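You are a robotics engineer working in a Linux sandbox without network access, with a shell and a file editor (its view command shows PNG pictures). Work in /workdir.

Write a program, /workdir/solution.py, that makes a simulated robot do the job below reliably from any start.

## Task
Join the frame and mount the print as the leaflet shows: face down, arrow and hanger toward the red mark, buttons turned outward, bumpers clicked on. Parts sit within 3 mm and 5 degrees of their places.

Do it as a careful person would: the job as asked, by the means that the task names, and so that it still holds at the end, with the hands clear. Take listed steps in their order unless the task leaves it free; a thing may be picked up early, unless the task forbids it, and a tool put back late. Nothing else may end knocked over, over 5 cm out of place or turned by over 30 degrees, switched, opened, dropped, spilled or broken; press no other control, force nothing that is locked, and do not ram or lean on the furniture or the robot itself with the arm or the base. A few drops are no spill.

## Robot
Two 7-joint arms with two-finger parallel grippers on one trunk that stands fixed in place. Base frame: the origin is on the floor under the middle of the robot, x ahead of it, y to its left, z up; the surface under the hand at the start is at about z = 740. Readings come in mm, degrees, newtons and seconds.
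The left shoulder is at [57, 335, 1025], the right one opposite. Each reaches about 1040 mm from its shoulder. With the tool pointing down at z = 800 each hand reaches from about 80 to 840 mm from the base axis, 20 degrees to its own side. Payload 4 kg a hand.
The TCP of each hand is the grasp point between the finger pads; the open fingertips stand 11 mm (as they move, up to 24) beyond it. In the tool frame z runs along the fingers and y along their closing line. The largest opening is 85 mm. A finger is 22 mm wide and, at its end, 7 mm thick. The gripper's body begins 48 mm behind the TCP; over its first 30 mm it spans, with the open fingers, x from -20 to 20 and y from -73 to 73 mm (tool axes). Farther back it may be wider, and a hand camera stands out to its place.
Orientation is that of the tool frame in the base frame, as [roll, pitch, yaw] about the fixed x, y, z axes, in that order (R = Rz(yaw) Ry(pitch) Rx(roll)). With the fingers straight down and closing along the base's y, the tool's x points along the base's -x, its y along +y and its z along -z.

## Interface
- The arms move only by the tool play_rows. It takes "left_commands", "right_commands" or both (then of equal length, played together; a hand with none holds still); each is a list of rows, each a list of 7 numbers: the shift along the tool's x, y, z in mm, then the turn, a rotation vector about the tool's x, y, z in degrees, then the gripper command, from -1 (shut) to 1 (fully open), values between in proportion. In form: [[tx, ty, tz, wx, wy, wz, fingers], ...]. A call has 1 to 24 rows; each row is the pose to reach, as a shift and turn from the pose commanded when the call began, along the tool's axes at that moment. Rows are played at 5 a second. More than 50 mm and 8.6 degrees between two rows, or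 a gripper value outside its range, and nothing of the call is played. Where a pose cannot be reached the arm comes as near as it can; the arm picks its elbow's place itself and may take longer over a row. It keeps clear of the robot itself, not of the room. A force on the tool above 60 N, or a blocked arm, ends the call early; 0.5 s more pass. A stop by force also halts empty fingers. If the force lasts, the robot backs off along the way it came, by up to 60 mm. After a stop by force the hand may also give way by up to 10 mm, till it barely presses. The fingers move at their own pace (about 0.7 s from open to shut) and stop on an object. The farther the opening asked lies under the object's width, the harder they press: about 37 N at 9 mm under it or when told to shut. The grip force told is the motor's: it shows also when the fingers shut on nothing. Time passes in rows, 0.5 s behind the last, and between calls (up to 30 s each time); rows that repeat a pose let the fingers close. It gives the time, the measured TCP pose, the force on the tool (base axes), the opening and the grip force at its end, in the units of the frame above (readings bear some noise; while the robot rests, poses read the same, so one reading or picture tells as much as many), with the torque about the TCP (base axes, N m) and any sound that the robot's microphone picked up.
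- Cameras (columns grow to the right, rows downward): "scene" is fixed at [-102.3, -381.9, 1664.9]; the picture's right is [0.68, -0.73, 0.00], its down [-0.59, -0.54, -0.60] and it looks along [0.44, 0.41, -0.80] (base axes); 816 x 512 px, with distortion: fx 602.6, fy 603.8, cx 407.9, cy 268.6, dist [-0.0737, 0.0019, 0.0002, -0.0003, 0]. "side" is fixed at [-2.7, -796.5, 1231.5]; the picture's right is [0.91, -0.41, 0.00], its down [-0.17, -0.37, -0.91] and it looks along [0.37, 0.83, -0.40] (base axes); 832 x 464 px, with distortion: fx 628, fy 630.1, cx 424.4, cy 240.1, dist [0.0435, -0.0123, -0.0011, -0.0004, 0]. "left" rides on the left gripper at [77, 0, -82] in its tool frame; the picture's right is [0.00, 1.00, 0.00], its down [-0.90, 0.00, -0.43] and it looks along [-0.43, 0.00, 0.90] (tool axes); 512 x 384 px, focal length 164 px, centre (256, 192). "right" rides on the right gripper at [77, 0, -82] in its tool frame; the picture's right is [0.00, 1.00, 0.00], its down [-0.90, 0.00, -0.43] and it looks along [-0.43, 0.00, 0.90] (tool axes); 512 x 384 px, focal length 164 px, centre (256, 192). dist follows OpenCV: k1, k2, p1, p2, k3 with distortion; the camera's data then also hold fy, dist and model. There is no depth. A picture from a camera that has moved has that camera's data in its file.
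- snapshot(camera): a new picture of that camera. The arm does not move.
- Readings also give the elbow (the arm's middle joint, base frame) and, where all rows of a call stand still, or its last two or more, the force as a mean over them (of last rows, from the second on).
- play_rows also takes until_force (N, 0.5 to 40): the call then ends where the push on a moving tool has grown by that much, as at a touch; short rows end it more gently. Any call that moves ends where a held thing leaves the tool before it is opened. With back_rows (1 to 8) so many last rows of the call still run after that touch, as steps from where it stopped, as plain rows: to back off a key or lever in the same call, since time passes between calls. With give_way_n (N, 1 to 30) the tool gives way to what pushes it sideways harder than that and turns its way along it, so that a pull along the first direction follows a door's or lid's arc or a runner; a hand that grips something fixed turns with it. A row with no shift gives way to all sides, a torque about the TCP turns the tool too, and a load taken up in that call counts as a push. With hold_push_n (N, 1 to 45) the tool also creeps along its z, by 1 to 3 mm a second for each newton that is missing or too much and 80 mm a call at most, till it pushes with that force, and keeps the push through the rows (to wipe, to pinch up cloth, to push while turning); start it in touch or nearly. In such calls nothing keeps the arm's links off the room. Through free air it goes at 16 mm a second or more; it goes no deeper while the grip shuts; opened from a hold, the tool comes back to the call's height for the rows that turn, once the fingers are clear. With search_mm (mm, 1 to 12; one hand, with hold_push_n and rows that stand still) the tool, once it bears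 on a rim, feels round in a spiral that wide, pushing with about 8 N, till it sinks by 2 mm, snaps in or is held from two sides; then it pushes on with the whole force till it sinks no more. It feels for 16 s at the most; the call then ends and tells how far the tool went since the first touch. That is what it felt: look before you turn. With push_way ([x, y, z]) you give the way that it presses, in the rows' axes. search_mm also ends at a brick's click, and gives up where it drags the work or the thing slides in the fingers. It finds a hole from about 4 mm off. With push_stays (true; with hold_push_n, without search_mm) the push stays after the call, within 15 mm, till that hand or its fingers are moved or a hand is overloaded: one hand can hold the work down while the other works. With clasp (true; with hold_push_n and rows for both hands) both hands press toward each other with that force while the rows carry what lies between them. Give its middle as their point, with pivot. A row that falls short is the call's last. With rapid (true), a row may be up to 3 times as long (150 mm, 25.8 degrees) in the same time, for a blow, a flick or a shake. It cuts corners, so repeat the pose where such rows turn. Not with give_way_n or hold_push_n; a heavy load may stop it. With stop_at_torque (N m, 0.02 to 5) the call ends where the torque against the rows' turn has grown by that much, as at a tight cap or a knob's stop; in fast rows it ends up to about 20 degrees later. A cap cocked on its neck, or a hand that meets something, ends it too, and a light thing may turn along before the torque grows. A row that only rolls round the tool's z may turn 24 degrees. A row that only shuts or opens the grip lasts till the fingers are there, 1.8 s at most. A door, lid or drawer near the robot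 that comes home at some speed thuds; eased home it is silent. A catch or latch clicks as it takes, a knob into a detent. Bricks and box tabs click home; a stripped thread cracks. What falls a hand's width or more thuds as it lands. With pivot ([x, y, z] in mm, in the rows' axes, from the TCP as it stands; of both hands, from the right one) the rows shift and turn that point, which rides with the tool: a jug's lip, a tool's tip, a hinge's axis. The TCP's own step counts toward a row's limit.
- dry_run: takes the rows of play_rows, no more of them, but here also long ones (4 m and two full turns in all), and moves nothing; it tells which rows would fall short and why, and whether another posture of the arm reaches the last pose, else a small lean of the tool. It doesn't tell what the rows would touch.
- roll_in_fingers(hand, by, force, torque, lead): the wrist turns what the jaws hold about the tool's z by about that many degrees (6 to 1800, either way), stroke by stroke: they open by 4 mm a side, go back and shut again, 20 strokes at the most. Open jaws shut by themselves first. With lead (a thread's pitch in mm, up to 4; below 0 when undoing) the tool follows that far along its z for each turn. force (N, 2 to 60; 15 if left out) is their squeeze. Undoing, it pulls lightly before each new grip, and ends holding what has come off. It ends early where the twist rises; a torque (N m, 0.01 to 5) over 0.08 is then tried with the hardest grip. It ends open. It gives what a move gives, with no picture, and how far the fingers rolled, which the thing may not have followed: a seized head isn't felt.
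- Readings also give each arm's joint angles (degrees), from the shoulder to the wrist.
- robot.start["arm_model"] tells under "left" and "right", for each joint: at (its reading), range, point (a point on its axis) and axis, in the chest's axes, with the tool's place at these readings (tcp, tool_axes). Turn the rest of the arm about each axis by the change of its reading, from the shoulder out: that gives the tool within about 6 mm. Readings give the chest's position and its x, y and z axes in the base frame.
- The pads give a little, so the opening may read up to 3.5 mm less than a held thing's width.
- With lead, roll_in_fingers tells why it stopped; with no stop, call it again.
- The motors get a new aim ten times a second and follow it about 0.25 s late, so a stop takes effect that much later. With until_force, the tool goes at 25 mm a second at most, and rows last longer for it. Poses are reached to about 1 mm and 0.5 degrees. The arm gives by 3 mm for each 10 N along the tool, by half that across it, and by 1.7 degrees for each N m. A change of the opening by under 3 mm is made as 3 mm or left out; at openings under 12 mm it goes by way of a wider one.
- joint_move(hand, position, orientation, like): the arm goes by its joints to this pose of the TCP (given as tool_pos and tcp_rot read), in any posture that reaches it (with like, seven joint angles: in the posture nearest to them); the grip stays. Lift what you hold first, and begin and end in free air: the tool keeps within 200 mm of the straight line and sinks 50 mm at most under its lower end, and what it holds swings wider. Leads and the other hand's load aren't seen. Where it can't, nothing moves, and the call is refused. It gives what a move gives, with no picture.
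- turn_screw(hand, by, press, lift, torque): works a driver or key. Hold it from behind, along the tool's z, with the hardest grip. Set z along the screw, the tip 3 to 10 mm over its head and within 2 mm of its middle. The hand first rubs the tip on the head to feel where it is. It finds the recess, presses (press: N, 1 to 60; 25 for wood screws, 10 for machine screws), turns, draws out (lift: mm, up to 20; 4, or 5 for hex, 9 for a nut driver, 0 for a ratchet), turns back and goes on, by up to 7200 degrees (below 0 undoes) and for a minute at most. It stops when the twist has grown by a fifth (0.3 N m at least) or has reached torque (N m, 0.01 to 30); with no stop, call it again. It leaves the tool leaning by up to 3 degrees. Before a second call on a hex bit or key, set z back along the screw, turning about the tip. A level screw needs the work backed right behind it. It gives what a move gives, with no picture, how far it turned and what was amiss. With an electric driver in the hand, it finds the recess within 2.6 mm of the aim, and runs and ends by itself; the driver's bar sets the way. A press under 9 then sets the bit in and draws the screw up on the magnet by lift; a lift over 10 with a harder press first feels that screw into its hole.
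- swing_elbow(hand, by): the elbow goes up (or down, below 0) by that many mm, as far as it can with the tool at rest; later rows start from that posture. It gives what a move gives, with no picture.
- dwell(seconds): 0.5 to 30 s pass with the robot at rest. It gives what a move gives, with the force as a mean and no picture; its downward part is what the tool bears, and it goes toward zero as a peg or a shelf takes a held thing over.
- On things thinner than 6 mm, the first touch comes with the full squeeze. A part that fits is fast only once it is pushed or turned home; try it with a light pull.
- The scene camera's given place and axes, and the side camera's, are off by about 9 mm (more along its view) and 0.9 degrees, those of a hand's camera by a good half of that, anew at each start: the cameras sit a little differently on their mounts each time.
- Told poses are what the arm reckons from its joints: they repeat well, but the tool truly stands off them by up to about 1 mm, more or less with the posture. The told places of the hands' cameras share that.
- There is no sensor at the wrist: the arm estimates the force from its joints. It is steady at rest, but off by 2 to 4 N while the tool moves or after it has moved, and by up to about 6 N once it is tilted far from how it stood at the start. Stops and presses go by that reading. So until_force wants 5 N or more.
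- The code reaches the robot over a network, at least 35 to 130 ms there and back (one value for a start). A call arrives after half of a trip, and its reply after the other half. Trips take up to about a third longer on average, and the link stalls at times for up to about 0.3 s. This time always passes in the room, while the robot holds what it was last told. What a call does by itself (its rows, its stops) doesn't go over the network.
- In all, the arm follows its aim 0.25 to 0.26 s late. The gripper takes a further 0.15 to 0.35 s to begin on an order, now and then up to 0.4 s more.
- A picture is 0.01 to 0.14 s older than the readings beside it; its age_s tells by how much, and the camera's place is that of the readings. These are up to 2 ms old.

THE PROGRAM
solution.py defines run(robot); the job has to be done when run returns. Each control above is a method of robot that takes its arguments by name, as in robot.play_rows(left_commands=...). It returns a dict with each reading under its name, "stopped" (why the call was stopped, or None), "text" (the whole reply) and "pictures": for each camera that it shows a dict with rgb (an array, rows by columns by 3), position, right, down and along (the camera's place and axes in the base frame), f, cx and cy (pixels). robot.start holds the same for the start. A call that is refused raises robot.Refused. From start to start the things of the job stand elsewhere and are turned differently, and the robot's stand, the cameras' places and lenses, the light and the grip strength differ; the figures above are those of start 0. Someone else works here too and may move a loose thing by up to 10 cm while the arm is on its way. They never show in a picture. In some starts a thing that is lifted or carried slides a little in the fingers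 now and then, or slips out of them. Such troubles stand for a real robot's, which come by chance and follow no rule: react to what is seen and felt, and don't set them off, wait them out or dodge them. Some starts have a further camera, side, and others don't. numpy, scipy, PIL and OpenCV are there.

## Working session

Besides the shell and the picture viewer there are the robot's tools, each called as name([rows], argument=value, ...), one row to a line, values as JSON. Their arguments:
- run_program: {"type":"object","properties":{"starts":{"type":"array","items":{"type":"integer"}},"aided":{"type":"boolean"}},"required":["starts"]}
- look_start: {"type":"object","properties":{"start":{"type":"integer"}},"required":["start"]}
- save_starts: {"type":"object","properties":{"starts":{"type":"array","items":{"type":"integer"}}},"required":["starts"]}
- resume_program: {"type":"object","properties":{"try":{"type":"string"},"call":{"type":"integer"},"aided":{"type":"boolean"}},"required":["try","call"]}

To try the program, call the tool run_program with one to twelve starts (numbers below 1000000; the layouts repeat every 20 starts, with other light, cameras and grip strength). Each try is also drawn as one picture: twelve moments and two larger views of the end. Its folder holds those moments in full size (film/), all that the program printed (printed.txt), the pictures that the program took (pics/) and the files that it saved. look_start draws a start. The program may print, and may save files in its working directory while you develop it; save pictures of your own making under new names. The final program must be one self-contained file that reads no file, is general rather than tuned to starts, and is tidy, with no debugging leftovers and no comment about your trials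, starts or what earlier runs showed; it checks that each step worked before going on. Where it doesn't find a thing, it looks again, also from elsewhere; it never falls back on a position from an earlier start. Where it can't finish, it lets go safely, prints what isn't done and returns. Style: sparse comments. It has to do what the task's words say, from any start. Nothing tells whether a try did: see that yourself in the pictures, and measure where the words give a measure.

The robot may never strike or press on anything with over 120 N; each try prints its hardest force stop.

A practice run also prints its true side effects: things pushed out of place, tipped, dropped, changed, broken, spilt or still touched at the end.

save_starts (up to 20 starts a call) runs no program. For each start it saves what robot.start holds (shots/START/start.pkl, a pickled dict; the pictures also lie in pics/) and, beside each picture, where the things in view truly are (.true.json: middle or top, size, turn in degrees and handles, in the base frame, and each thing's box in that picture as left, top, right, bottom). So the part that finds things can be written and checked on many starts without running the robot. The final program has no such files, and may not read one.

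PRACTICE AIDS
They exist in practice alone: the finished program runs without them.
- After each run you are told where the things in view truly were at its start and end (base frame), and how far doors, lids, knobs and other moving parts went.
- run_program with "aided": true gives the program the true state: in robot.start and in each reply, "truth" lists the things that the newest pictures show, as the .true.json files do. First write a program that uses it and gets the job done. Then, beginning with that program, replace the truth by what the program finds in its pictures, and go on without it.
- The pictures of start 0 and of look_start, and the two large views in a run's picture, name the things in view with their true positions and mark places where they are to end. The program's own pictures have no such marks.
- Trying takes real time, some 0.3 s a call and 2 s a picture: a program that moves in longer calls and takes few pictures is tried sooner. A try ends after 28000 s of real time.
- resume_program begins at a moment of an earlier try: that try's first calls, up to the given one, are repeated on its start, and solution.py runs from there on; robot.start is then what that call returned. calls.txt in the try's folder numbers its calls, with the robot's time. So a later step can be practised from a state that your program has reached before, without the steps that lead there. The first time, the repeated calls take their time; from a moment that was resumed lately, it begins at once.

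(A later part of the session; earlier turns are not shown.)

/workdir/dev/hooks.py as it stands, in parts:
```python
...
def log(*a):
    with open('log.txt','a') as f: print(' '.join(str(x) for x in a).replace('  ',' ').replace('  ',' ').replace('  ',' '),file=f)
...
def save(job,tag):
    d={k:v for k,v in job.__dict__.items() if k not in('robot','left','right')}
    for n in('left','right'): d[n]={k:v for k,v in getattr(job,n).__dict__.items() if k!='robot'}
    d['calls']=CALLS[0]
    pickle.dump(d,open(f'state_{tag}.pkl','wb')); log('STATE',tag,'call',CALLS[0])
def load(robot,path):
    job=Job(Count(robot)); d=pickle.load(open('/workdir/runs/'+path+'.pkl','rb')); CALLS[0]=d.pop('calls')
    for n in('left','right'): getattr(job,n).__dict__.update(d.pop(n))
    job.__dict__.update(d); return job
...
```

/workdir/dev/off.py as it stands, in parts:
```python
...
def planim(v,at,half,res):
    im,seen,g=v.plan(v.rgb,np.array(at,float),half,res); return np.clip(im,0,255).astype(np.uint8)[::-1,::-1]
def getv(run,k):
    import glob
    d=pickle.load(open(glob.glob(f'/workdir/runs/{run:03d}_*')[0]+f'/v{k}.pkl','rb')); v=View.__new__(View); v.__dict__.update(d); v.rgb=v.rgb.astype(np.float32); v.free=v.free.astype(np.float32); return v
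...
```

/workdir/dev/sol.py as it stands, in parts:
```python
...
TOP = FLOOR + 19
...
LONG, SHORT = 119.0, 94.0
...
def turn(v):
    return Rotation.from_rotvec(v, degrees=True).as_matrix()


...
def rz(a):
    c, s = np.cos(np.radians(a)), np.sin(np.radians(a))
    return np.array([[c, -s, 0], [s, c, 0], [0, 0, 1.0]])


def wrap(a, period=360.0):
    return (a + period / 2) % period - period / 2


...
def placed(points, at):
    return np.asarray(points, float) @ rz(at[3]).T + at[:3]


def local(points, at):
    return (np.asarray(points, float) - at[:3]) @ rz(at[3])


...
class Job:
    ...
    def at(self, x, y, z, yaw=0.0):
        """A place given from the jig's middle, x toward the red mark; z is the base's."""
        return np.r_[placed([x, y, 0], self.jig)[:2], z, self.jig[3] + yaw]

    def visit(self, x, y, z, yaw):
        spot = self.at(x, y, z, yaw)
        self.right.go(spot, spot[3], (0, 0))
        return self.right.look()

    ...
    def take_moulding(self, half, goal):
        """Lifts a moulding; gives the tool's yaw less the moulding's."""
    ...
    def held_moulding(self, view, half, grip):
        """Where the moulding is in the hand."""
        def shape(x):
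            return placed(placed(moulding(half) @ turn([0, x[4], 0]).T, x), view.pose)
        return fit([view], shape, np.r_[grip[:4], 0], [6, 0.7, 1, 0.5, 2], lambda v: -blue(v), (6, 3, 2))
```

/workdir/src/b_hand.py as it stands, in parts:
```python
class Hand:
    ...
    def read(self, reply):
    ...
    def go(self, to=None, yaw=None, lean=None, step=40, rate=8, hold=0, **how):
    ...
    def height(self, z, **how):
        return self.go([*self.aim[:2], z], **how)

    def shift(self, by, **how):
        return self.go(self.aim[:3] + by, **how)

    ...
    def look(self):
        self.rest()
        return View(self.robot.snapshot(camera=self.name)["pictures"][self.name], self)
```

```bash
cd /workdir && cat src/c_view.py src/d_shapes.py
```

```text
class View:
    """A picture of a hand's camera, with its place corrected by the camera's mount."""

    def __init__(self, picture, hand):
        self.rgb = picture["rgb"].astype(np.float32)
        self.f, self.centre = picture["f"], np.array([picture["cx"], picture["cy"]]) - 0.5
        self.told = picture["position"] - hand.datum, np.c_[picture["right"], picture["down"], picture["along"]]
        self.pose, self.gap = hand.pose.copy(), hand.gap
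        self.pose[:3] = self.told[0] - axes(self.pose) @ [77, 0, -82]
        self.remount(hand.mount)
        self.mask_fingers(3 if hand.mount.any() else 8)

    def remount(self, mount):
        self.eye = self.told[0] + self.told[1] @ mount[:3]
        self.frame = self.told[1] @ turn(mount[3:])

    def mask_fingers(self, m):
        t, g = tip(self.gap), self.gap / 2
        parts = [box((-20, 14 + m), (-40, 40), (-52 + m, -70))]
        for k in 1, -1:
            xs = -11 - m, 11 + m
            parts.append(np.r_[box(xs, (k * (g - m), k * (g + 8 + m)), [t + m]), box(xs, (k * (g - m), k * (g + 16 + m)), [t - 40])])
            parts.append(np.r_[box((-17 - m, 17 + m), (k * (g - m), k * (g + 28)), [t - 36]), box((-22, 22), (k * (8 - m), k * 80), [-62])])
        self.free = np.ones(self.rgb.shape[:2], np.float32)
        for part in parts:
            corners = self.pix(self.pose[:3] + part @ axes(self.pose).T)
            cv2.fillConvexPoly(self.free, cv2.convexHull(np.round(corners).astype(np.int32)), 0)
        self.free[345:] = 0

    def pix(self, points):
        d = (np.asarray(points, float) - self.eye) @ self.frame
        return self.centre + self.f * d[..., :2] / np.maximum(d[..., 2:], 1e-3)

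    def ground(self, uv, z):
        ray = np.append((uv - self.centre) / self.f, 1) @ self.frame.T
        return self.eye + ray * (z - self.eye[2]) / ray[2]

    def plan(self, image, at, half, res):
        """The picture laid on the level plane through at; the first index runs along its x."""
        xs, ys = (np.arange(-h, h + res / 2, res) for h in half)
        grid = np.stack([*np.meshgrid(xs, ys, indexing="ij"), np.zeros((len(xs), len(ys)))], -1)
        uv = self.pix(placed(grid, at))
        return sample(image, uv), sample(self.free, uv) > 0.99, grid

    def edges(self, lines, image, reach, least):
        """Finds where the image falls off to the right of each line. Gives line, column, row, and the probes' count."""
        found, probes = [np.zeros((0, 3))], 0
        ks = np.arange(-reach - 2, reach + 2.01, 0.5)
        for i, (a, b) in enumerate(self.pix(lines)):
            length = np.linalg.norm(b - a)
            if not 3 < length < 3000:
                continue
            e = (b - a) / length
            n = np.array([-e[1], e[0]])
            mid = a + np.linspace(1.5, length - 1.5, int((length - 3) / 2) + 1)[:, None] * e
            uv = mid[:, None] + ks[:, None] * n
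            seen = sample(self.free, uv).min(1) > 0.99
            fall = -2 * ndimage.gaussian_filter1d(sum(sample(image, uv + w * e) for w in (-0.7, 0, 0.7)) / 3, 1.2, order=1)
            j = 4 + fall[:, 4:-4].argmax(1)
            before, peak, after = (fall[np.arange(len(j)), j + d] for d in (-1, 0, 1))
            d = ks[j] + 0.25 * (before - after) / np.minimum(before - 2 * peak + after, -1e-6)
            good = seen & (peak > least) & (peak >= before) & (peak >= after)
            found.append(np.c_[np.full(len(j), i), mid + d[:, None] * n][good])
            probes += seen.sum()
        return np.concatenate(found), probes

    def misfit(self, lines, found):
        uv = self.pix(lines)[found[:, 0].astype(int)]
        e, q = uv[:, 1] - uv[:, 0], found[:, 1:] - uv[:, 0]
        return (e[:, 0] * q[:, 1] - e[:, 1] * q[:, 0]) / np.linalg.norm(e, axis=1)


def sample(image, uv):
    uv = np.clip(uv, -9, 9999).astype(np.float32)
    return cv2.remap(image, uv[..., 0], uv[..., 1], cv2.INTER_LINEAR)


def pale(view):
    return view.rgb.min(2)


def blue(view):
    return view.rgb[..., 2] - (view.rgb[..., 0] + view.rgb[..., 1]) / 2


def ruddy(view):
    return view.rgb @ np.float32([1, -1.55, 0.55])


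def dark(view):
    return -view.rgb[..., 1]


def tints(view, blur=0.8):
    """Log brightness, and the logs of red over green and of green over blue."""
    r, g, b = np.log(cv2.GaussianBlur(view.rgb, (0, 0), blur) + 6).transpose(2, 0, 1)
    return np.dstack([g, r - g, g - b])


def loop(n, first=0):
    return first + np.c_[np.arange(n), np.roll(np.arange(n), -1)]


def hull(view, points):
    order = cv2.convexHull(view.pix(points).astype(np.float32), returnPoints=False, clockwise=True)[:, 0]
    return np.c_[order, np.roll(order, -1)]


def fit(views, shape, guess, spread, feature, reaches, pairs=hull, least=3.0):
    """Fits shape(x) to the edges in the views. Gives x and the share of the outline that was found."""
    guess, spread = np.array(guess, float), np.array(spread, float)
    x, loose = guess.copy(), spread > 0
    images = [feature(v) for v in views]
    for reach in reaches:
        points = shape(x)
        links = [pairs(v, points) if callable(pairs) else pairs for v in views]
        found, probes = zip(*[v.edges(points[k], im, reach, least) for v, k, im in zip(views, links, images)])
        soft = max(0.35, reach / 5)

        def errors(y):
            x[loose] = y
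            points = shape(x)
            return np.concatenate([v.misfit(points[k], f) for v, k, f in zip(views, links, found)])

        def cost(y):
            e = errors(y)
            return np.r_[np.sign(e) * soft * np.sqrt(np.log1p((e / soft) ** 2)), 0.6 * (y - guess[loose]) / spread[loose]]

        e = errors(least_squares(cost, x[loose], max_nfev=40, x_scale=spread[loose]).x)
    return x, np.sum(np.abs(e) < 0.9) / max(sum(probes), 12)


def mosaic(views, feature, at, half, res):
    """The views' mean plan of a feature, and where any of them saw the plane."""
    total = weight = 0
    for view in views:
        image, seen, grid = view.plan(feature(view), at, half, res)
        w = seen / np.linalg.norm(placed(grid, at) - view.eye, axis=-1) ** 4
        total, weight = total + image * (w if image.ndim == 2 else w[..., None]), weight + w
    safe = np.maximum(weight, 1e-30)
    return (total / (safe if total.ndim == 2 else safe[..., None])).astype(np.float32), weight > 0, grid


def matches(inside, around, grid, outline, yaws, ring, least, spacing):
    """Places on a plan where the outline is filled by inside and ringed by around: (x, y, yaw, score), best first."""
    res = grid[1, 0, 0] - grid[0, 0, 0]
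    n = int((np.linalg.norm(outline, axis=1).max() + ring[1]) / res) + 2
    scores = []
    for yaw in yaws:
        body = np.zeros((2 * n + 1, 2 * n + 1), np.uint8)
        corners = (outline @ rz(yaw)[:2, :2].T / res + n)[:, ::-1]
        cv2.fillPoly(body, [np.round(corners * 16).astype(np.int32)], 1, shift=4)
        away = ndimage.distance_transform_edt(body == 0) * res
        rim = (away > ring[0]) & (away <= ring[1])
        a, b = (cv2.filter2D(im.astype(np.float32), -1, (k / k.sum()).astype(np.float32), borderType=cv2.BORDER_CONSTANT)
                for im, k in ((inside, body), (around, rim)))
        scores.append(a * b)
    best, which = np.max(scores, 0), np.argmax(scores, 0)
    out = []
    while best.max() > least:
        i = np.unravel_index(best.argmax(), best.shape)
        out.append(np.r_[grid[i][:2], yaws[which[i]], best[i]])
        best[np.linalg.norm(grid - grid[i], axis=-1) < spacing] = 0
    return out


PLATE = box((-108, 108), (-133, 133), (BOARD - BRACKET, FLOOR - BRACKET))
CORNERS = ((1, 1), (-1, 1), (-1, -1), (1, -1))
ELBOW = np.array([[0, 0, 0], [-48, 0, 0], [-48, -12, 0], [-12, -12, 0], [-12, -48, 0], [0, -48, 0]]) + [106.3, 131.3, 0]
BRACKETS = np.concatenate([(ELBOW * [i, j, 1])[::i * j] for i, j in CORNERS])
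BRACKET_LINKS = np.concatenate([loop(6, 6 * k) for k in range(4)])


def moulding(half):
    """Corners about the middle of the top face; the inner side is toward +y."""
    profile = ((0, -18), (0, -1), (1, 0), (28, 0), (34, -14), (34, -18), (33, -19), (1, -19))
    return np.array([[k * (half - y), y - 14, z] for k in (1, -1) for y, z in profile])


def find_plate(view):
    """The blue plate's place, turned so that its x points at the red mark."""
    at = np.r_[view.pose[:2], FLOOR, 0]
    t, seen, grid = view.plan(tints(view), at, (400, 500), 2)
    blues = cv2.morphologyEx((seen & (t[..., 1] + t[..., 2] < -0.35)).astype(np.uint8), cv2.MORPH_OPEN, np.ones((5, 5)))
    count, labels = cv2.connectedComponents(blues)
    for k in range(1, count):
        middle, size, yaw = cv2.minAreaRect(grid[labels == k][:, :2].astype(np.float32))
        if abs(min(size) - 216) < 30 and abs(max(size) - 266) < 35:
            for way in (0, 180):
                plate = np.r_[at[:2] + middle, BRACKET, wrap(yaw + way + 90 * (size[0] > size[1]))]
                mark, _, _ = view.plan(tints(view), np.r_[placed([98, 0, FLOOR - BRACKET], plate), plate[3]], (14, 14), 1)
                if np.sum(mark[..., 1] > 0.5) > 15:
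                    return plate
    return None


def calibrate(views, jig, mount):
    """Fits the jig's place and the camera's mount together."""
    def seen_as(points):
        def shape(x):
            for view in views:
                view.remount(x[4:])
            return placed(points, x)
        return shape

    x, spread = np.r_[jig, mount], [30, 30, 0, 5, 8, 8, 10, 0.8, 0.8, 0.8]
    x, _ = fit(views, seen_as(PLATE), x, spread, blue, (18, 8, 5))
    x, share = fit(views, seen_as(BRACKETS), x, spread, pale, (5, 3, 2, 2), BRACKET_LINKS)
    return x[:4], x[4:], share


def hue(view):
    t = tints(view)
    return t[..., 1] - 0.45 * t[..., 2]


def table_hue(view, jig):
    """The hue of the bare table, taken round the board's right end."""
    h, seen, grid = view.plan(hue(view), np.r_[placed([-30, -330, 0], jig)[:2], TABLE, jig[3]], (230, 230), 4)
    return np.median(h[seen & (grid[..., 1] < -125) & (np.abs(grid[..., 0]) < 170)])


def find_mouldings(view, table):
    """The mouldings that lie whole in the view: (half length, place)."""
    at = np.r_[view.pose[:2], BOARD + 14, 0]
    h, seen, grid = view.plan(hue(view), at, (330, 330), 1.5)
    wood = cv2.morphologyEx((seen & (h > table + 0.045)).astype(np.uint8), cv2.MORPH_OPEN, np.ones((5, 5)))
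    count, labels = cv2.connectedComponents(wood, connectivity=4)
    out = []
    for k in range(1, count):
        middle, size, yaw = cv2.minAreaRect(grid[labels == k][:, :2].astype(np.float32))
        if not (140 < max(size) < 255 and 20 < min(size) < 58):
            continue
        yaw += 90 * (size[1] > size[0])
        tries = []
        for half in LONG, SHORT:
            for flip in 0, 180:
                def shape(x):
                    return placed(moulding(half), x)
                place, share = fit([view], shape, [*(at[:2] + middle), BOARD + 19, yaw + flip], [10, 10, 0, 6], ruddy, (9, 5, 2), least=1.5)
                body = np.zeros(view.free.shape, np.float32)
                cv2.fillConvexPoly(body, cv2.convexHull(np.round(view.pix(shape(place))).astype(np.int32)), 1)
                body = (view.plan(body, at, (330, 330), 1.5)[0] > 0.5) & seen
                overlap = np.sum(body & (labels == k)) / np.sum(body | (labels == k))
                tries.append((overlap + 0.3 * share, overlap, half, place))
        _, overlap, half, place = max(tries, key=lambda t: t[0])
        if overlap > 0.72:
            out.append((half, place))
    return out
```

```bash
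cd /workdir && cat src/e_job.py dev/hooks.py dev/m1.py dev/mk.sh dev/off.py dev/vw.py; ls runs runs/009_start0
```

```text
class Job:
    def __init__(self, robot):
        self.robot = robot
        self.left, self.right = Hand(robot, "left"), Hand(robot, "right")
        self.jig = self.table = None

    def at(self, x, y, z, yaw=0.0):
        """A place given from the jig's middle, x toward the red mark; z is the base's."""
        return np.r_[placed([x, y, 0], self.jig)[:2], z, self.jig[3] + yaw]

    def visit(self, x, y, z, yaw):
        spot = self.at(x, y, z, yaw)
        self.right.go(spot, spot[3], (0, 0))
        return self.right.look()

    def survey(self):
        """Finds the jig, feels the height of its floor and calibrates the right camera on it."""
        hand = self.right
        self.left.go([450, 430, 1080], 40, (0, 0))
        for y in 0, 130, -130:
            hand.go([440, y, 1000], 0, (0, 0))
            self.jig = find_plate(hand.look())
            if self.jig is not None:
                break
        else:
            raise Trouble("the jig was not found")
        hand.opening = 0
        hand.go(self.at(0, 0, FLOOR + tip(0) + 25))
        if not hand.height(FLOOR + tip(0) - 12, step=2, until_force=5):
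            raise Trouble("the jig's floor was not felt")
        rise = hand.pose[2] - FLOOR - tip(0)
        for h in self.left, hand:
            h.datum[2] += rise
            h.aim[2] -= rise
        hand.height(850)
        hand.opening = 85
        views = [self.visit(*spot) for spot in ((20, 0, 860, 0), (30, 120, 930, 0), (30, -130, 930, 0),
                                                (0, -20, 860, -90), (-20, 0, 860, -180))]
        self.jig, hand.mount, share = calibrate(views, self.jig, hand.mount)
        if share < 0.6:
            raise Trouble("the camera could not be calibrated on the jig")
        self.table = table_hue(views[2], self.jig)

    def sight_jig(self, view):
        place, share = fit([view], lambda x: placed(BRACKETS, x), self.jig, [1.5, 1.5, 0.5, 0.3], pale, (3, 2), BRACKET_LINKS)
        return place, share

    def loose_mouldings(self, view, half):
        return [p for h, p in find_mouldings(view, self.table)
                if h == half and (np.abs(local(p[:3], self.jig)[:2]) > (108, 133)).any()]

    def take_moulding(self, half, goal):
        """Lifts a moulding; gives the tool's yaw less the moulding's."""
        hand = self.right
        for spot in (-30, -300, 960, -90), (-30, -380, 900, -90), (60, -300, 940, -180), (-60, -280, 940, 0):
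            hand.opening = 85
            found = self.loose_mouldings(self.visit(*spot), half)
            place = min(found, key=lambda p: abs(wrap(p[3] - goal[3])), default=None)
            for _ in range(4):
                if place is None:
                    break
                swing = wrap(goal[3] - place[3])
                plans = [(place[3] + 180 * k, place[3] + 180 * k + s) for k in range(-5, 3) for s in (swing, swing - 360, swing + 360)]
                start, end = min(plans, key=lambda p: max(abs(p[0] + 130), abs(p[1] + 130)) + 0.1 * abs(p[0] - p[1]))
                hand.go([*place[:2], 835], start)
                before, place = place, min(self.loose_mouldings(hand.look(), half), key=lambda p: apart(p, place), default=None)
                if place is None or apart(place, before) > 8 or abs(wrap(place[3] - before[3])) > 5:
                    continue
                start += wrap(place[3] - start, 180)
                end += wrap(place[3] - before[3])
                hand.opening = 42
                hand.settle([*place[:2], BOARD + 19 + tip(42) + 6], start, within=0.6)
                if not hand.height(BOARD + 7.5 + tip(28), step=4, until_force=8) and 23 < hand.grip(0) < 30:
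                    grip = np.r_[local(place[:3], hand.pose), wrap(place[3] - hand.pose[3])]
                    hand.height(835)
                    return grip, end
                hand.grip(42)
                hand.height(835)
                hand.opening = 85
        raise Trouble("a moulding was not found")

    def held_moulding(self, view, half, grip):
        """Where the moulding is in the hand."""
        def shape(x):
            return placed(placed(moulding(half) @ turn([0, x[4], 0]).T, x), view.pose)
        return fit([view], shape, np.r_[grip[:4], 0], [6, 0.7, 1, 0.5, 2], lambda v: -blue(v), (6, 3, 2))


import pickle, sys, os, time as _t
np.set_printoptions(precision=2,suppress=True,linewidth=220)
def log(*a):
    with open('log.txt','a') as f: print(' '.join(str(x) for x in a).replace('  ',' ').replace('  ',' ').replace('  ',' '),file=f)
_play=Hand.play
def play(s,poses,**how):
    goal=np.array(poses[-1])
    try: r=_play(s,poses,**how)
    except Exception as e:
        log('!!',s.name[0],goal,'pose',s.pose,repr(e)[:300]); raise
    log(f'#{CALLS[0]}',s.name[0],goal,'err',s.pose-goal,'gap',s.gap,'F',s.force,'T',s.torque,how or '','TOUCH' if r else '',[l for l in s.text.split('\n') if not l.startswith(('time_s','left','right','chest','stops so','stopped in row'))] or '')
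    return r
Hand.play=play
_look=Hand.look; NV=[0]; CALLS=[0]
def look(s):
    v=_look(s); NV[0]+=1
    d=dict(v.__dict__); d['rgb']=v.rgb.astype(np.uint8); d['free']=v.free.astype(np.uint8)
    pickle.dump(d,open(f'v{NV[0]}.pkl','wb')); log('VIEW',NV[0],s.name,v.pose); return v
Hand.look=look
class Count:
    def __init__(s,r): s.r=r; s.start=r.start; s.Refused=r.Refused
    def __getattr__(s,n):
        f=getattr(s.r,n)
        def g(**k):
            o=f(**k); CALLS[0]+=1; s.last=o; return o
        return g
def save(job,tag):
    d={k:v for k,v in job.__dict__.items() if k not in('robot','left','right')}
    for n in('left','right'): d[n]={k:v for k,v in getattr(job,n).__dict__.items() if k!='robot'}
    d['calls']=CALLS[0]
    pickle.dump(d,open(f'state_{tag}.pkl','wb')); log('STATE',tag,'call',CALLS[0])
def load(robot,path):
    job=Job(Count(robot)); d=pickle.load(open('/workdir/runs/'+path+'.pkl','rb')); CALLS[0]=d.pop('calls')
    for n in('left','right'): getattr(job,n).__dict__.update(d.pop(n))
    job.__dict__.update(d); return job
def things(job,name):
    o=job.robot.r.snapshot(camera='right')
    return [(t['name'],t['centre'],t.get('yaw'),t.get('tilt'),t.get('now')) for t in o.get('truth',[]) if name in t['name']]
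def run(robot):
    job=Job(Count(robot)); job.survey(); h=job.right; log(job.jig,h.mount,h.datum,job.table); save(job,'survey')
    for half,spot in ((LONG,(80,0,TOP,90)),(LONG,(-80,0,TOP,-90)),(SHORT,(0,105,TOP,180)),(SHORT,(0,-105,TOP,0))):
        goal=job.at(*spot)
        grip,yaw=job.take_moulding(half,goal); log('grip',grip,yaw)
        h.go(job.at(0,0,835),yaw)
        g,sh=job.held_moulding(h.look(),half,grip); log('held',g,sh)
        yaw+=wrap(goal[3]-g[3]-yaw)
        p=goal[:3]-rz(yaw)@g[:3]
        h.go(p+[0,0,24],yaw); v=h.look(); log('jig',job.sight_jig(v))
        h.settle(p+[0,0,12 if half==LONG else 22])
        h.height(p[2]-3,step=2,until_force=8); log('seat',h.pose[:3]-p)
        h.grip(42); h.height(835)
        h.opening=85
        job.visit(0,0,880,-90 if yaw>-200 else -180)
    save(job,'mould')
#!/bin/bash
# mk.sh [devmain]  -> solution.py
cd /workdir; cat src/[a-y]_*.py > solution.py
cp solution.py dev/sol.py
if [ -n "$1" ]; then cat dev/hooks.py dev/$1 >> solution.py; fi
from sol import *; import vw, pickle, time
np.set_printoptions(precision=2,suppress=True,linewidth=200)
class H: pass
def oldv(p,mount):
    d=pickle.load(open(p,'rb')); h=H(); h.pose=d['pose']; h.gap=d['gap']; h.mount=mount; return View(d,h)
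def startv(s,name,mount=np.zeros(6)):
    class Rb: start=pickle.load(open(f'../shots/{s}/start.pkl','rb'))
    h=Hand(Rb,name); h.mount=mount; return View(Rb.start['pictures'][name],h)
def draw(v,lines=(),s=2,col=(0,255,255),im=None):
    if im is None: im=vw.up(np.clip(v.rgb,0,255).astype(np.uint8),s)
    for L in lines:
        for a,b in (v.pix(L)+.5)*s-.5:
            if np.abs([a,b]).max()<1e4: cv2.line(im,tuple(np.round(a*16).astype(int)),tuple(np.round(b*16).astype(int)),col,1,cv2.LINE_AA,4)
    return im
def planim(v,at,half,res):
    im,seen,g=v.plan(v.rgb,np.array(at,float),half,res); return np.clip(im,0,255).astype(np.uint8)[::-1,::-1]
def getv(run,k):
    import glob
    d=pickle.load(open(glob.glob(f'/workdir/runs/{run:03d}_*')[0]+f'/v{k}.pkl','rb')); v=View.__new__(View); v.__dict__.update(d); v.rgb=v.rgb.astype(np.float32); v.free=v.free.astype(np.float32); return v
def state(run,tag):
    import glob
    return pickle.load(open(glob.glob(f'/workdir/runs/{run:03d}_*')[0]+f'/state_{tag}.pkl','rb'))
def raw(v): return np.clip(v.rgb,0,255).astype(np.uint8)
import numpy as np, cv2, pickle
def load(p): return pickle.load(open(p,'rb'))
def proj(pic,P):
    d=np.asarray(P,float)-np.array(pic['position']); z=d@np.array(pic['along'])
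    x=d@np.array(pic['right'])/z; y=d@np.array(pic['down'])/z
    if 'dist' in pic:
        k=pic['dist']; r2=x*x+y*y; f=1+k[0]*r2+k[1]*r2*r2
        x,y=x*f+2*k[2]*x*y+k[3]*(r2+2*x*x), y*f+k[2]*(r2+2*y*y)+2*k[3]*x*y
    return np.stack([pic['cx']+pic['f']*x,pic['cy']+pic.get('fy',pic['f'])*y],-1)
def rect(pic,o,ex,ey,w,h,s):
    j,i=np.meshgrid(np.arange(int(w*s))/s,np.arange(int(h*s))/s)
    P=np.array(o)+j[...,None]*np.array(ex)+i[...,None]*np.array(ey)
    uv=proj(pic,P).astype(np.float32)
    return cv2.remap(pic['rgb'],uv[...,0]-.5,uv[...,1]-.5,cv2.INTER_CUBIC)
def top(pic,cx,cy,z,w,h,s):
    "x up, y left"
    return rect(pic,[cx+h/2,cy+w/2,z],[0,-1,0],[-1,0,0],w,h,s)
def save(n,im): cv2.imwrite('/workdir/view/'+n+'.png',np.ascontiguousarray(im[...,::-1]))
def grid(ims,c):
    h=max(i.shape[0] for i in ims); w=max(i.shape[1] for i in ims)
    r=(len(ims)+c-1)//c; G=np.zeros((r*h,c*w,3),np.uint8)
    for k,i in enumerate(ims): G[k//c*h:k//c*h+i.shape[0],k%c*w:k%c*w+i.shape[1]]=i
    return G
def up(im,s): return cv2.resize(im,None,fx=s,fy=s,interpolation=cv2.INTER_CUBIC)
runs:
002_start0
003_start0
004_start0
005_start0
006_start0
007_start1
008_start1
009_start0

runs/009_start0:
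calls.txt
film
film.png
log.txt
pics
printed.txt
solution.py
state_mould.pkl
state_survey.pkl
v1.pkl
v10.pkl
v11.pkl
v12.pkl
v13.pkl
v14.pkl
v15.pkl
v16.pkl
v17.pkl
v18.pkl
v19.pkl
v2.pkl
v20.pkl
v21.pkl
v22.pkl
v23.pkl
v24.pkl
v25.pkl
v26.pkl
v3.pkl
v4.pkl
v5.pkl
v6.pkl
v7.pkl
v8.pkl
v9.pkl
```

```bash
cd /workdir && ls start0/pics view | head -80; cat runs/009_start0/log.txt | cut -c1-220 | sed -n 14,60p
```

```text
start0/pics:
000_left.json
000_left.png
000_right.json
000_right.png
000_scene.json
000_scene.png
000_side.json
000_side.png

view:
a.png
b.png
VIEW 5 right [422.88 24.82 858.37 -90.5 -0.2 0.1 ]
#15 r [ 403.34 44.81 860. -180. 0. 0. ] err [ 0.36 0.49 -1. -0.3 0. 0.2 ] gap 85.2 F [1.8 2.2 0. ] T [-0.37 0.23 0.07] 
VIEW 6 right [ 403.02 45.1 858.47 -180.3 0. 0.2 ]
[417.12 49.1 770. 0.45] [ 2.57 -2.08 0.52 0.68 0.45 -0.48] [0. 0. 0.] 0.026166227
STATE survey call 16
#17 r [ 389.48 -251.13 960. -89.55 0. 0. ] err [ 0.12 -0.27 -0.1 0.05 0.1 -0.3 ] gap 85.2 F [2.2 1.2 1.2] T [-0.01 0.38 -0.09] 
VIEW 7 right [ 388.8 -251.85 958.56 -89.5 0.1 -0.3 ]
#19 r [ 351.61 -251.69 835. -89.75 0. 0. ] err [-0.51 0.49 -1. 0.05 0. -0.1 ] gap 85.2 F [0.7 0.7 2.6] T [ 0. 0.01 -0.03] 
VIEW 8 right [ 350.75 -251.5 833.6 -89.7 0. -0.1 ]
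#21 r [ 352.34 -250.32 798.46 -89.51 0. 0. ] err [-0.84 0.02 -0.86 -0.19 -0. 0. ] gap 42.0 F [1.5 0.4 1.5] T [ 0.04 0.19 -0.05] 
#22 r [ 352.93 -250.33 798.46 -89.51 0. 0. ] err [ 0.17 0.23 -0.66 -0.19 -0. 0. ] gap 42.0 F [ 2.2 -0.4 1.3] T [ 0.18 0.27 -0.11] 
#23 r [ 352.4 -250.49 798.46 -89.51 0. 0. ] err [-0.1 -0.41 -0.56 -0.19 -0. 0. ] gap 42.0 F [0.8 0.2 1. ] T [ 0.12 0.08 -0.11] 
#24 r [ 352.4 -250.49 782.55 -89.51 0. 0. ] err [-1. 0.19 -0.76 -0.19 -0. 0.1 ] gap 42.0 F [0.2 0.3 0.5] T [ 0.08 -0.02 -0.01] {'until_force': 8} 
#25 r [ 352.4 -250.49 782.55 -89.51 0. 0. ] err [-0.9 0.19 -0.46 -0.19 -0. 0.1 ] gap 28.1 F [2.5 1.1 0. ] T [-0.11 0.28 -0.04] 
#26 r [ 352.4 -250.49 835. -89.51 0. 0. ] err [-0.3 0.09 -0.4 -0.19 0. -0. ] gap 28.1 F [ 1.7 1.1 -0.8] T [-0.23 0.18 0.02] 
grip [ 0.02 0.84 -11.1 0.19] -269.30600912601705
#28 r [ 417.12 49.1 835. -269.31 0. 0. ] err [ 0.18 0.3 -1.1 0.01 -0.3 -0. ] gap 28.1 F [ 2.2 -0.6 -0.5] T [0.03 0.43 0.09] 
VIEW 9 right [ 416.86 49.36 833.3 -269.3 -0.3 -0. ]
held [ 0.78 0.36 -11.02 0.41 1.06] 0.933649289099526
#30 r [ 497.48 48.94 816.02 -269.96 0. 0. ] err [ 0.32 -0.04 -1.42 0.06 -0.1 0.1 ] gap 28.1 F [ 1.2 0.2 -0.6] T [0.02 0.05 0.09] 
VIEW 10 right [ 496.72 48.96 813.86 -269.9 -0.1 0.1 ]
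jig (array([417.21, 50.62, 769.43, -0.14]), np.float64(0.7272727272727273))
#32 r [ 497.48 48.94 804.02 -269.96 0. 0. ] err [ 0.22 -0.44 -0.82 -0.24 -0. -0. ] gap 28.1 F [ 2.2 -0.3 1.2] T [0.12 0.24 0.05] 
#33 r [ 497.32 49.25 804.02 -269.96 0. 0. ] err [ 0.28 -0.55 -0.62 -0.24 -0. -0. ] gap 28.1 F [ 2.2 -0.2 1.3] T [0.11 0.23 0.03] 
#34 r [ 497.32 49.25 789.02 -269.96 0. 0. ] err [-0.12 0.05 2.98 -0.34 -0. -0.1 ] gap 28.1 F [-0.4 0.1 8.3] T [-0.46 0.13 -0.06] {'until_force': 8} 
seat [-0.28 0.36 -0.02]
#35 r [ 497.32 49.25 789.02 -269.96 0. 0. ] err [-0.32 -0.05 2.98 -0.34 -0. -0. ] gap 42.0 F [2.6 1.1 0.7] T [-0.11 0.39 -0.03] 
#36 r [ 497.32 49.25 835. -269.96 0. 0. ] err [-0.12 -0.35 -0.5 -0.34 -0. -0. ] gap 42.0 F [-0.2 0.2 0.3] T [ 0.1 0.05 -0.09] 
#37 r [ 417.12 49.1 880. -179.55 0. 0. ] err [ 0.28 -0.1 -1.1 0.25 -0.1 0.1 ] gap 85.2 F [-0.2 0.2 1.4] T [ 0.2 0.05 -0.05] 
VIEW 11 right [ 416.86 48.91 878.43 -179.3 -0.1 0.1 ]
#39 r [ 389.48 -251.13 960. -89.55 0. 0. ] err [-0.78 -0.17 -0.3 -0.05 0. -0. ] gap 85.2 F [ 1.5 1.1 -0.5] T [-0.2 0.22 -0.15] 
VIEW 12 right [ 388.34 -251.7 959.1 -89.6 0. -0. ]
#41 r [ 512.97 -250.65 835. -89.7 0. 0. ] err [-0.67 -0.45 -0.4 0. -0. 0. ] gap 85.2 F [2.2 0.5 0.5] T [ 0.01 0.34 -0.05] 
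VIEW 13 right [ 511.8 -251.1 833.8 -89.7 -0. 0. ]
#43 r [ 512.21 -250.74 798.46 -89.55 0. 0. ] err [-1.31 0.24 0.54 -0.25 -0.1 -0. ] gap 42.4 F [ 2.4 0.2 -0.2] T [0.08 0.37 0.05] 
#44 r [ 513.13 -250.91 798.46 -89.55 0. 0. ] err [-0.53 0.21 0.54 -0.25 -0. 0. ] gap 42.4 F [ 0.8 0.3 -0.4] T [-0.07 0.14 0.09] 
#45 r [ 513.13 -250.91 782.55 -89.55 0. 0. ] err [-0.73 0.01 0.44 -0.25 -0.1 -0. ] gap 42.4 F [0.1 0.8 0.2] T [-0.23 0.03 0.16] {'until_force': 8} 
#46 r [ 513.13 -250.91 782.55 -89.55 0. 0. ] err [-0.93 -0.09 0.34 -0.25 -0.1 -0. ] gap 28.1 F [ 0.3 0.7 -0.1] T [-0.2 0.05 0.11] 
#47 r [ 513.13 -250.91 835. -89.55 0. 0. ] err [-1.03 -0.59 -0.1 -0.25 -0.1 -0. ] gap 28.1 F [ 2.2 0.3 -0.3] T [ 0.06 0.34 -0.07] 
grip [ -0.26 0.01 -11.9 0.25] -89.39645990106322
#48 r [417.12 49.1 835. -89.4 0. 0. ] err [-1.02 0.3 -1. -0. 0.1 0. ] gap 28.1 F [ 2. 1.2 -0.8] T [-0.05 0.27 0.03] 
VIEW 14 right [415.6 48.85 833.86 -89.4 0.1 0. ]
held [ 0.14 0.77 -12.01 0.4 0.95] 0.9330143540669856
#50 r [336.35 48.6 817.01 -89.95 0. 0. ] err [-0.55 0.2 -0.81 0.05 0. -0. ] gap 28.1 F [ 1.8 0.3 -0.9] T [-0.03 0.41 -0.06] 
VIEW 15 right [335.33 48.6 815.6 -89.9 0. -0. ]
jig (array([418.15, 49.92, 770.06, 0.6 ]), np.float64(0.6733870967741935))
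#52 r [336.35 48.6 805.01 -89.95 0. 0. ] err [-0.05 0.4 -0.91 0.05 0. -0. ] gap 28.1 F [ 1.4 1. -0.4] T [-0.12 0.28 0.03] 
```

View /workdir/start0/pics/000_scene.png

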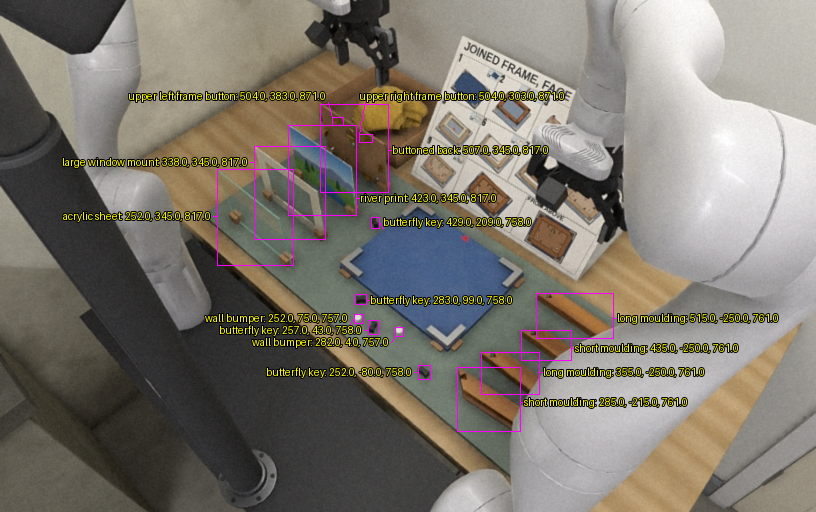

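```bash
cd /workdir && cat > dev/m2.py <<'EOF'
def carry(h,grip,place,pitch=0.0,**how):
    yaw=h.aim[3]+wrap(place[3]-grip[3]-h.aim[3])
    lean=pitch*rz(place[3])[:,1]
    return h.go(place[:3]-turn(lean)@rz(yaw)@grip[:3],yaw,lean[:2],**how)
def off(goal,x,y,z): return np.r_[placed([x,y,z],goal),goal[3]]
def where(h,g,goal):
    R=turn([*h.pose[4:],0])@rz(h.pose[3])
    return np.r_[local(h.pose[:3]+R@g[:3],goal),wrap(h.pose[3]+g[3]-goal[3])]
def run(robot):
    job=load(robot,'009_start0/state_survey'); h=job.right
    for half,spot in ((LONG,(80,0,TOP,90)),(LONG,(-80,0,TOP,-90)),(SHORT,(0,105,TOP,180)),(SHORT,(0,-105,TOP,0))):
        goal=job.at(*spot); ex,ey=rz(goal[3]).T[:2]
        grip,yaw=job.take_moulding(half,goal); log('grip',grip,yaw)
        h.go(job.at(0,0,835),yaw)
        g,sh=job.held_moulding(h.look(),half,grip); log('held',g,sh)
        g[2]=grip[2]
        if half==LONG:
            carry(h,g,off(goal,-2.5,3,24),2.5)
            log('down',carry(h,g,off(goal,-2.5,3,7.7),2.5,step=4,until_force=6),where(h,g,goal))
            log('slide',h.shift(6*ex,step=1,until_force=5),where(h,g,goal))
            w=where(h,g,goal)
            log('level',carry(h,g,off(goal,w[0]+0.7,3,2.5),0,step=2,rate=1),where(h,g,goal))
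            log('floor',h.shift([0,0,-6],step=2,until_force=5),where(h,g,goal))
            log('out',h.shift(-6*ey,step=2,until_force=8),where(h,g,goal))
        else:
            carry(h,g,off(goal,0,-3,26))
            log('down',carry(h,g,off(goal,0,-3,11),step=4,until_force=6),where(h,g,goal))
            log('wedge',h.shift(7*ey,step=1,until_force=7),where(h,g,goal))
            h.shift(0.8*ey); log(where(h,g,goal))
            log('floor',h.shift([0,0,-14],step=2,until_force=12),where(h,g,goal))
        h.grip(42); h.height(835)
        h.opening=85
    job.visit(0,0,880,-90 if yaw>-200 else -180)
    save(job,'mould')
EOF
bash dev/mk.sh m2.py; head -20 runs/009_start0/calls.txt | cut -c1-150
```

```text
1 1.6 s play_rows
2 3.9 s play_rows
3 4.0 s snapshot
4 5.6 s play_rows
5 9.3 s play_rows
6 11.1 s play_rows
7 12.3 s play_rows
8 12.4 s snapshot
9 13.8 s play_rows
10 13.8 s snapshot
11 15.8 s play_rows
12 15.8 s snapshot
13 18.8 s play_rows
14 18.9 s snapshot
15 21.9 s play_rows
16 21.9 s snapshot
17 25.2 s play_rows
18 25.2 s snapshot
19 27.2 s play_rows
20 27.3 s snapshot
```

resume_program(try="009_start0", call=16)

```text
start 0: the program ran to its end; ended at 142 s after 87 calls; force stops 0; side effects: none; picture: runs/010_start0/film.png
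truly, at the start (base frame, mm): long moulding middle [515.0, -250.0, 761.0], turned -90.0 degrees; long moulding middle [355.0, -250.0, 761.0], turned -90.0 degrees; short moulding middle [435.0, -250.0, 761.0], turned -90.0 degrees; short moulding middle [285.0, -215.0, 761.0], turned 96.0 degrees; butterfly key middle [283.0, 99.0, 758.0], turned -40.0 degrees; butterfly key middle [429.0, 209.0, 758.0], turned -117.0 degrees; butterfly key middle [257.0, 43.0, 758.0], turned 26.0 degrees; butterfly key middle [252.0, -80.0, 758.0], turned -90.0 degrees; acrylic sheet middle [252.0, 345.0, 817.0], turned -90.0 degrees; large window mount middle [338.0, 345.0, 817.0], turned -90.0 degrees; river print middle [423.0, 345.0, 817.0], turned 90.0 degrees; buttoned back middle [507.0, 345.0, 817.0], turned -90.0 degrees; wall bumper middle [252.0, 75.0, 757.0], turned -90.0 degrees; wall bumper middle [282.0, 4.0, 757.0], turned -77.0 degrees; upper right frame button middle [504.0, 303.0, 871.0], turned to -0.0 degrees (shut 90.0, open 0.0); upper left frame button middle [504.0, 383.0, 871.0], turned to -0.0 degrees (shut 90.0, open 0.0)
truly, at the end (base frame, mm): long moulding middle [494.0, 51.0, 771.0], turned 90.0 degrees; long moulding middle [339.0, 50.0, 771.0], turned -90.0 degrees; short moulding middle [417.0, -51.0, 771.0], turned 0.0 degrees; short moulding middle [416.0, 152.0, 775.0], turned -180.0 degrees; butterfly key middle [283.0, 99.0, 758.0], turned -40.0 degrees; butterfly key middle [429.0, 209.0, 758.0], turned -117.0 degrees; butterfly key middle [257.0, 43.0, 758.0], turned 26.0 degrees; butterfly key middle [252.0, -80.0, 758.0], turned -90.0 degrees; acrylic sheet middle [252.0, 345.0, 817.0], turned -90.0 degrees; large window mount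 middle [338.0, 345.0, 817.0], turned -90.0 degrees; river print middle [423.0, 345.0, 817.0], turned 90.0 degrees; buttoned back middle [507.0, 345.0, 817.0], turned -90.0 degrees; wall bumper middle [252.0, 75.0, 757.0], turned -90.0 degrees; wall bumper middle [282.0, 4.0, 757.0], turned -77.0 degrees; joining jig middle [417.0, 50.0, 761.0], turned -90.0 degrees; joining board middle [387.0, 50.0, 755.0], turned -90.0 degrees
truly, parts that move: upper right frame button turns from 90 (shut) to 0 (open) degrees: -0 at the start, -0 to -0 on the way, -0 at the end; upper left frame button turns from 90 (shut) to 0 (open) degrees: -0 at the start, -0 to -0 on the way, -0 at the end; right frame button turns from 90 (shut) to 0 (open) degrees: 0 at the start, 0 to 0 on the way, 0 at the end
```

```bash
cd /workdir && grep -v '^#' runs/010_start0/log.txt | grep -v VIEW | cut -c1-200; grep -B1 -E '^(slide|level|floor|out|wedge)' runs/010_start0/log.txt | grep '^#' | cut -c1-200; cd dev; python3 -c "
from off import *
v=getv(10,13); vw.save('a',vw.up(planim(v,[417,50,781,0],(120,145),0.4),1.3))"; ls ../runs/010_start0
```

```text
grip [ 0.17 0.47 -11.4 0.09] -269.4814630129321
held [ 0.27 0.21 -11.62 0.28 0.38] 0.933649289099526
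down False [-2.75 3.25 7.4 -0.17]
slide False [ 1.9 2.61 7.3 -0.27]
level False [ 1.42 2.81 1.9 -0.37]
floor True [ 1.22 2.79 0.7 -0.47]
out False [ 1.67 -0.93 0.6 0.03]
grip [ -0.24 -0.02 -11.7 0.14] -89.54708232983643
held [ 0.37 0.24 -11.61 0.15 0.94] 0.9289099526066351
down False [-1.9 3.25 7.19 -0.1 ]
slide True [ 0.68 3.35 8.1 -0.1 ]
level False [ 0.45 3.33 2.5 -0.2 ]
floor True [ 0.45 3.33 -0.1 -0.1 ]
out False [ 0.92 0.31 -0.1 0. ]
grip [ -0.31 0.44 -11.6 -179.82] 0.3482901218414156
held [ -0.09 0.34 -14.27 -179.46 -0.16] 0.7516778523489933
down False [-0.43 -3.33 11.3 -0.21]
wedge True [-0.53 0.13 11.4 -0.51]
[-1.02 0.16 11.4 -0.11]
floor True [-1.68 0.16 7.1 -0.11]
grip [ -0.15 0.27 -11.3 0.16] 0.7000243687408556
held [ 0.43 0.16 -10.61 0.48 0.41] 0.8187919463087249
down False [-0.24 -2.36 11.1 0.02]
wedge False [ 1.02 1.77 11. 0.22]
[ 0.92 2.05 11. 0.22]
floor False [0.72 2.19 0. 0.12]
STATE mould call 103
#33 r [ 494.29 53.44 800.1 -269.83 -2.5 -0.02] err [ 0.41 -1.54 -0.4 -0.27 -0.3 0.02] gap 28.1 F [ 0.5 -2.3 -0.8] T [-0.11 0.16 0.02] {'until_force': 5} 
#34 r [ 494.3 52.04 794.9 -269.83 0. 0. ] err [ 0.2 -1.14 -0.6 -0.37 -0.2 0. ] gap 28.1 F [ 0.6 -1.9 -0.9] T [-0.3 0.25 -0.02] 
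#35 r [ 494.3 52.04 788.9 -269.83 0. 0. ] err [ 0.2 -1.34 4.2 -0.47 -0.2 -0.1 ] gap 28.1 F [ 2.1 0. -0.2] T [-0.46 0.39 -0.14] {'until_force': 5} TOUCH 
#36 r [ 500.3 52.09 793.1 -269.83 0. 0. ] err [-2. -0.89 -0.1 0.03 -0.3 0.3 ] gap 28.1 F [-2.2 -3.7 -0.6] T [-0.27 0.3 0.02] {'until_force': 8} 
#55 r [339.91 44.85 800.4 -89.7 2.5 0.02] err [ 0.29 2.85 0.39 -0.1 -0.1 -0.21] gap 28.1 F [ 1.9 2.3 -0.3] T [-0.23 0.25 -0.01] {'until_force': 5} TOUCH 
#56 r [339.89 47.49 795.2 -89.7 0. 0. ] err [ 0.31 0.91 0. -0.2 0.1 -0.1 ] gap 28.1 F [ 0.2 2.5 -0.2] T [0.1 0.07 0.08] 
#57 r [339.89 47.49 789.2 -89.7 0. 0. ] err [ 0.31 0.91 3.4 -0.1 0.1 -0.1 ] gap 28.1 F [2.3 2.7 0.7] T [0.06 0.16 0.09] {'until_force': 5} TOUCH 
#58 r [333.89 47.44 792.59 -89.7 0. 0. ] err [ 3.21 0.46 0.01 0. 0.1 -0.5 ] gap 28.1 F [ 7.5 3.7 -0.9] T [ 0. 0.14 -0.05] {'until_force': 8} 
#76 r [416.41 149.75 803.6 -0.09 0. 0. ] err [ 0.49 3.75 0.4 -0.51 0.6 -0.01] gap 28.1 F [ 1.4 1.6 -1.5] T [ 0.06 0.29 -0.01] {'until_force': 7} TOUCH 
#78 r [416.39 152.69 789.6 -0.09 0. 0. ] err [ 1.71 0.81 10.1 -0.11 0.5 0.2 ] gap 28.1 F [ 3.3 1.9 -0.2] T [0.22 0.27 0.02] {'until_force': 12} TOUCH 
#96 r [417.49 -52.06 803.3 -0.02 0. 0. ] err [ 1.01 -2.14 0. 0.22 -0.4 -0.1 ] gap 28.1 F [ 2.8 -3.9 -0.4] T [-0.14 0.26 0.05] {'until_force': 7} 
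#98 r [417.48 -51.26 789.3 -0.02 0. 0. ] err [ 0.72 -2.54 3. 0.12 -0.3 -0.1 ] gap 28.1 F [ 0.5 -2.1 5.7] T [-0.24 0.16 0.12] {'until_force': 12} 
calls.txt
film
film.png
log.txt
pics
printed.txt
solution.py
state_mould.pkl
v1.pkl
v10.pkl
v11.pkl
v12.pkl
v13.pkl
v2.pkl
v3.pkl
v4.pkl
v5.pkl
v6.pkl
v7.pkl
v8.pkl
v9.pkl
```

View /workdir/view/a.png

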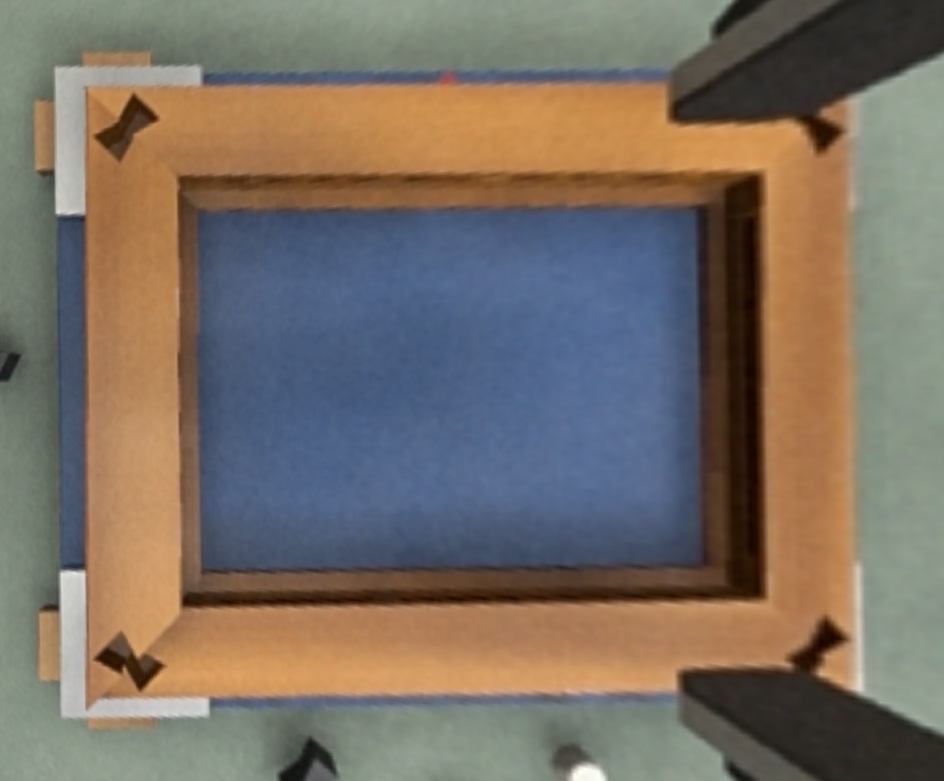

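```bash
cd /workdir && python3 - <<'EOF'
s=open('dev/m2.py').read()
a=s.index("        if half==LONG:"); b=s.index("        h.grip(42)")
s=s[:a]+'''        def step(tag,*a,pitch=0,**k): log(tag,carry(h,g,off(goal,*a),pitch,**k),where(h,g,goal),h.force)
        if half==LONG:
            step('over',-2.5,3,24,pitch=2.5)
            step('down',-2.5,3,7.7,pitch=2.5,step=4,until_force=8)
            step('slide',3,3,7.7,pitch=2.5,step=2)
            step('level',2.5,3,2.5,step=2,rate=1)
            step('floor',2,3,-3,step=2)
            step('out',0,-3,-1,step=2)
        else:
            step('over',0,-3,26)
            step('down',0,-3,11,step=4,until_force=8)
            step('wedge',0,4.5,11,step=2)
            step('floor',0,4.5,-3,step=2,until_force=14)
            step('ease',0,0,-1.5)
'''+s[b:]
open('dev/m2.py','w').write(s)
EOF
bash dev/mk.sh m2.py
```

```text
(no output)
```

resume_program(try="009_start0", call=16)

```text
start 0: the program crashed; ended at 120 s after 70 calls; force stops 0; side effects: none; picture: runs/011_start0/film.png
truly, at the start (base frame, mm): long moulding middle [515.0, -250.0, 761.0], turned -90.0 degrees; long moulding middle [355.0, -250.0, 761.0], turned -90.0 degrees; short moulding middle [435.0, -250.0, 761.0], turned -90.0 degrees; short moulding middle [285.0, -215.0, 761.0], turned 96.0 degrees; butterfly key middle [283.0, 99.0, 758.0], turned -40.0 degrees; butterfly key middle [429.0, 209.0, 758.0], turned -117.0 degrees; butterfly key middle [257.0, 43.0, 758.0], turned 26.0 degrees; butterfly key middle [252.0, -80.0, 758.0], turned -90.0 degrees; acrylic sheet middle [252.0, 345.0, 817.0], turned -90.0 degrees; large window mount middle [338.0, 345.0, 817.0], turned -90.0 degrees; river print middle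 [423.0, 345.0, 817.0], turned 90.0 degrees; buttoned back middle [507.0, 345.0, 817.0], turned -90.0 degrees; wall bumper middle [252.0, 75.0, 757.0], turned -90.0 degrees; wall bumper middle [282.0, 4.0, 757.0], turned -77.0 degrees; upper right frame button middle [504.0, 303.0, 871.0], turned to -0.0 degrees (shut 90.0, open 0.0); upper left frame button middle [504.0, 383.0, 871.0], turned to -0.0 degrees (shut 90.0, open 0.0)
truly, at the end (base frame, mm): long moulding middle [340.0, 49.0, 771.0], turned -90.0 degrees; long moulding middle [494.0, 50.0, 771.0], turned 90.0 degrees; short moulding middle [435.0, -250.0, 761.0], turned -90.0 degrees; short moulding middle [417.0, 152.0, 771.0], turned -180.0 degrees; butterfly key middle [283.0, 99.0, 758.0], turned -40.0 degrees; butterfly key middle [429.0, 209.0, 758.0], turned -117.0 degrees; butterfly key middle [257.0, 43.0, 758.0], turned 26.0 degrees; butterfly key middle [252.0, -80.0, 758.0], turned -90.0 degrees; acrylic sheet middle [252.0, 345.0, 817.0], turned -90.0 degrees; large window mount middle [338.0, 345.0, 817.0], turned -90.0 degrees; river print middle [423.0, 345.0, 817.0], turned 90.0 degrees; buttoned back middle [507.0, 345.0, 817.0], turned -90.0 degrees; wall bumper middle [252.0, 75.0, 757.0], turned -90.0 degrees; wall bumper middle [282.0, 4.0, 757.0], turned -77.0 degrees; upper left frame button middle [503.0, 383.0, 871.0], turned to -0.0 degrees (shut 90.0, open 0.0); upper right frame button middle [503.0, 303.0, 871.0], turned to -0.0 degrees (shut 90.0, open 0.0)
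truly, parts that move: upper right frame button turns from 90 (shut) to 0 (open) degrees: -0 at the start, -0 to -0 on the way, -0 at the end; upper left frame button turns from 90 (shut) to 0 (open) degrees: -0 at the start, -0 to -0 on the way, -0 at the end
Traceback (most recent call last):
  File "solution.py", line 544, in run
    grip,yaw=job.take_moulding(half,goal); log('grip',grip,yaw)
             ~~~~~~~~~~~~~~~~~^^^^^^^^^^^
  File "solution.py", line 462, in take_moulding
    found = self.loose_mouldings(self.visit(*spot), half)
                                 ~~~~~~~~~~^^^^^^^
  File "solution.py", line 418, in visit
    self.right.go(spot, spot[3], (0, 0))
    ~~~~~~~~~~~~~^^^^^^^^^^^^^^^^^^^^^^^
  File "solution.py", line 126, in go
    return self.play([self.aim + way * min(k / n, 1) for k in range(1, n + hold + 1)], **how)
           ~~~~~~~~~^^^^^^^^^^^^^^^^^^^^^^^^^^^^^^^^^^^^^^^^^^^^^^^^^^^^^^^^^^^^^^^^^^^^^^^^^
  File "solution.py", line 501, in play
    try: r=_play(s,poses,**how)
           ~~~~~^^^^^^^^^^^^^^^
  File "solution.py", line 113, in play
    raise Trouble(f"the {self.name} hand did not get where it was sent: {why or 'out of reach'}")
<run_path>.Trouble: the right hand did not get where it was sent: out of reach
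```

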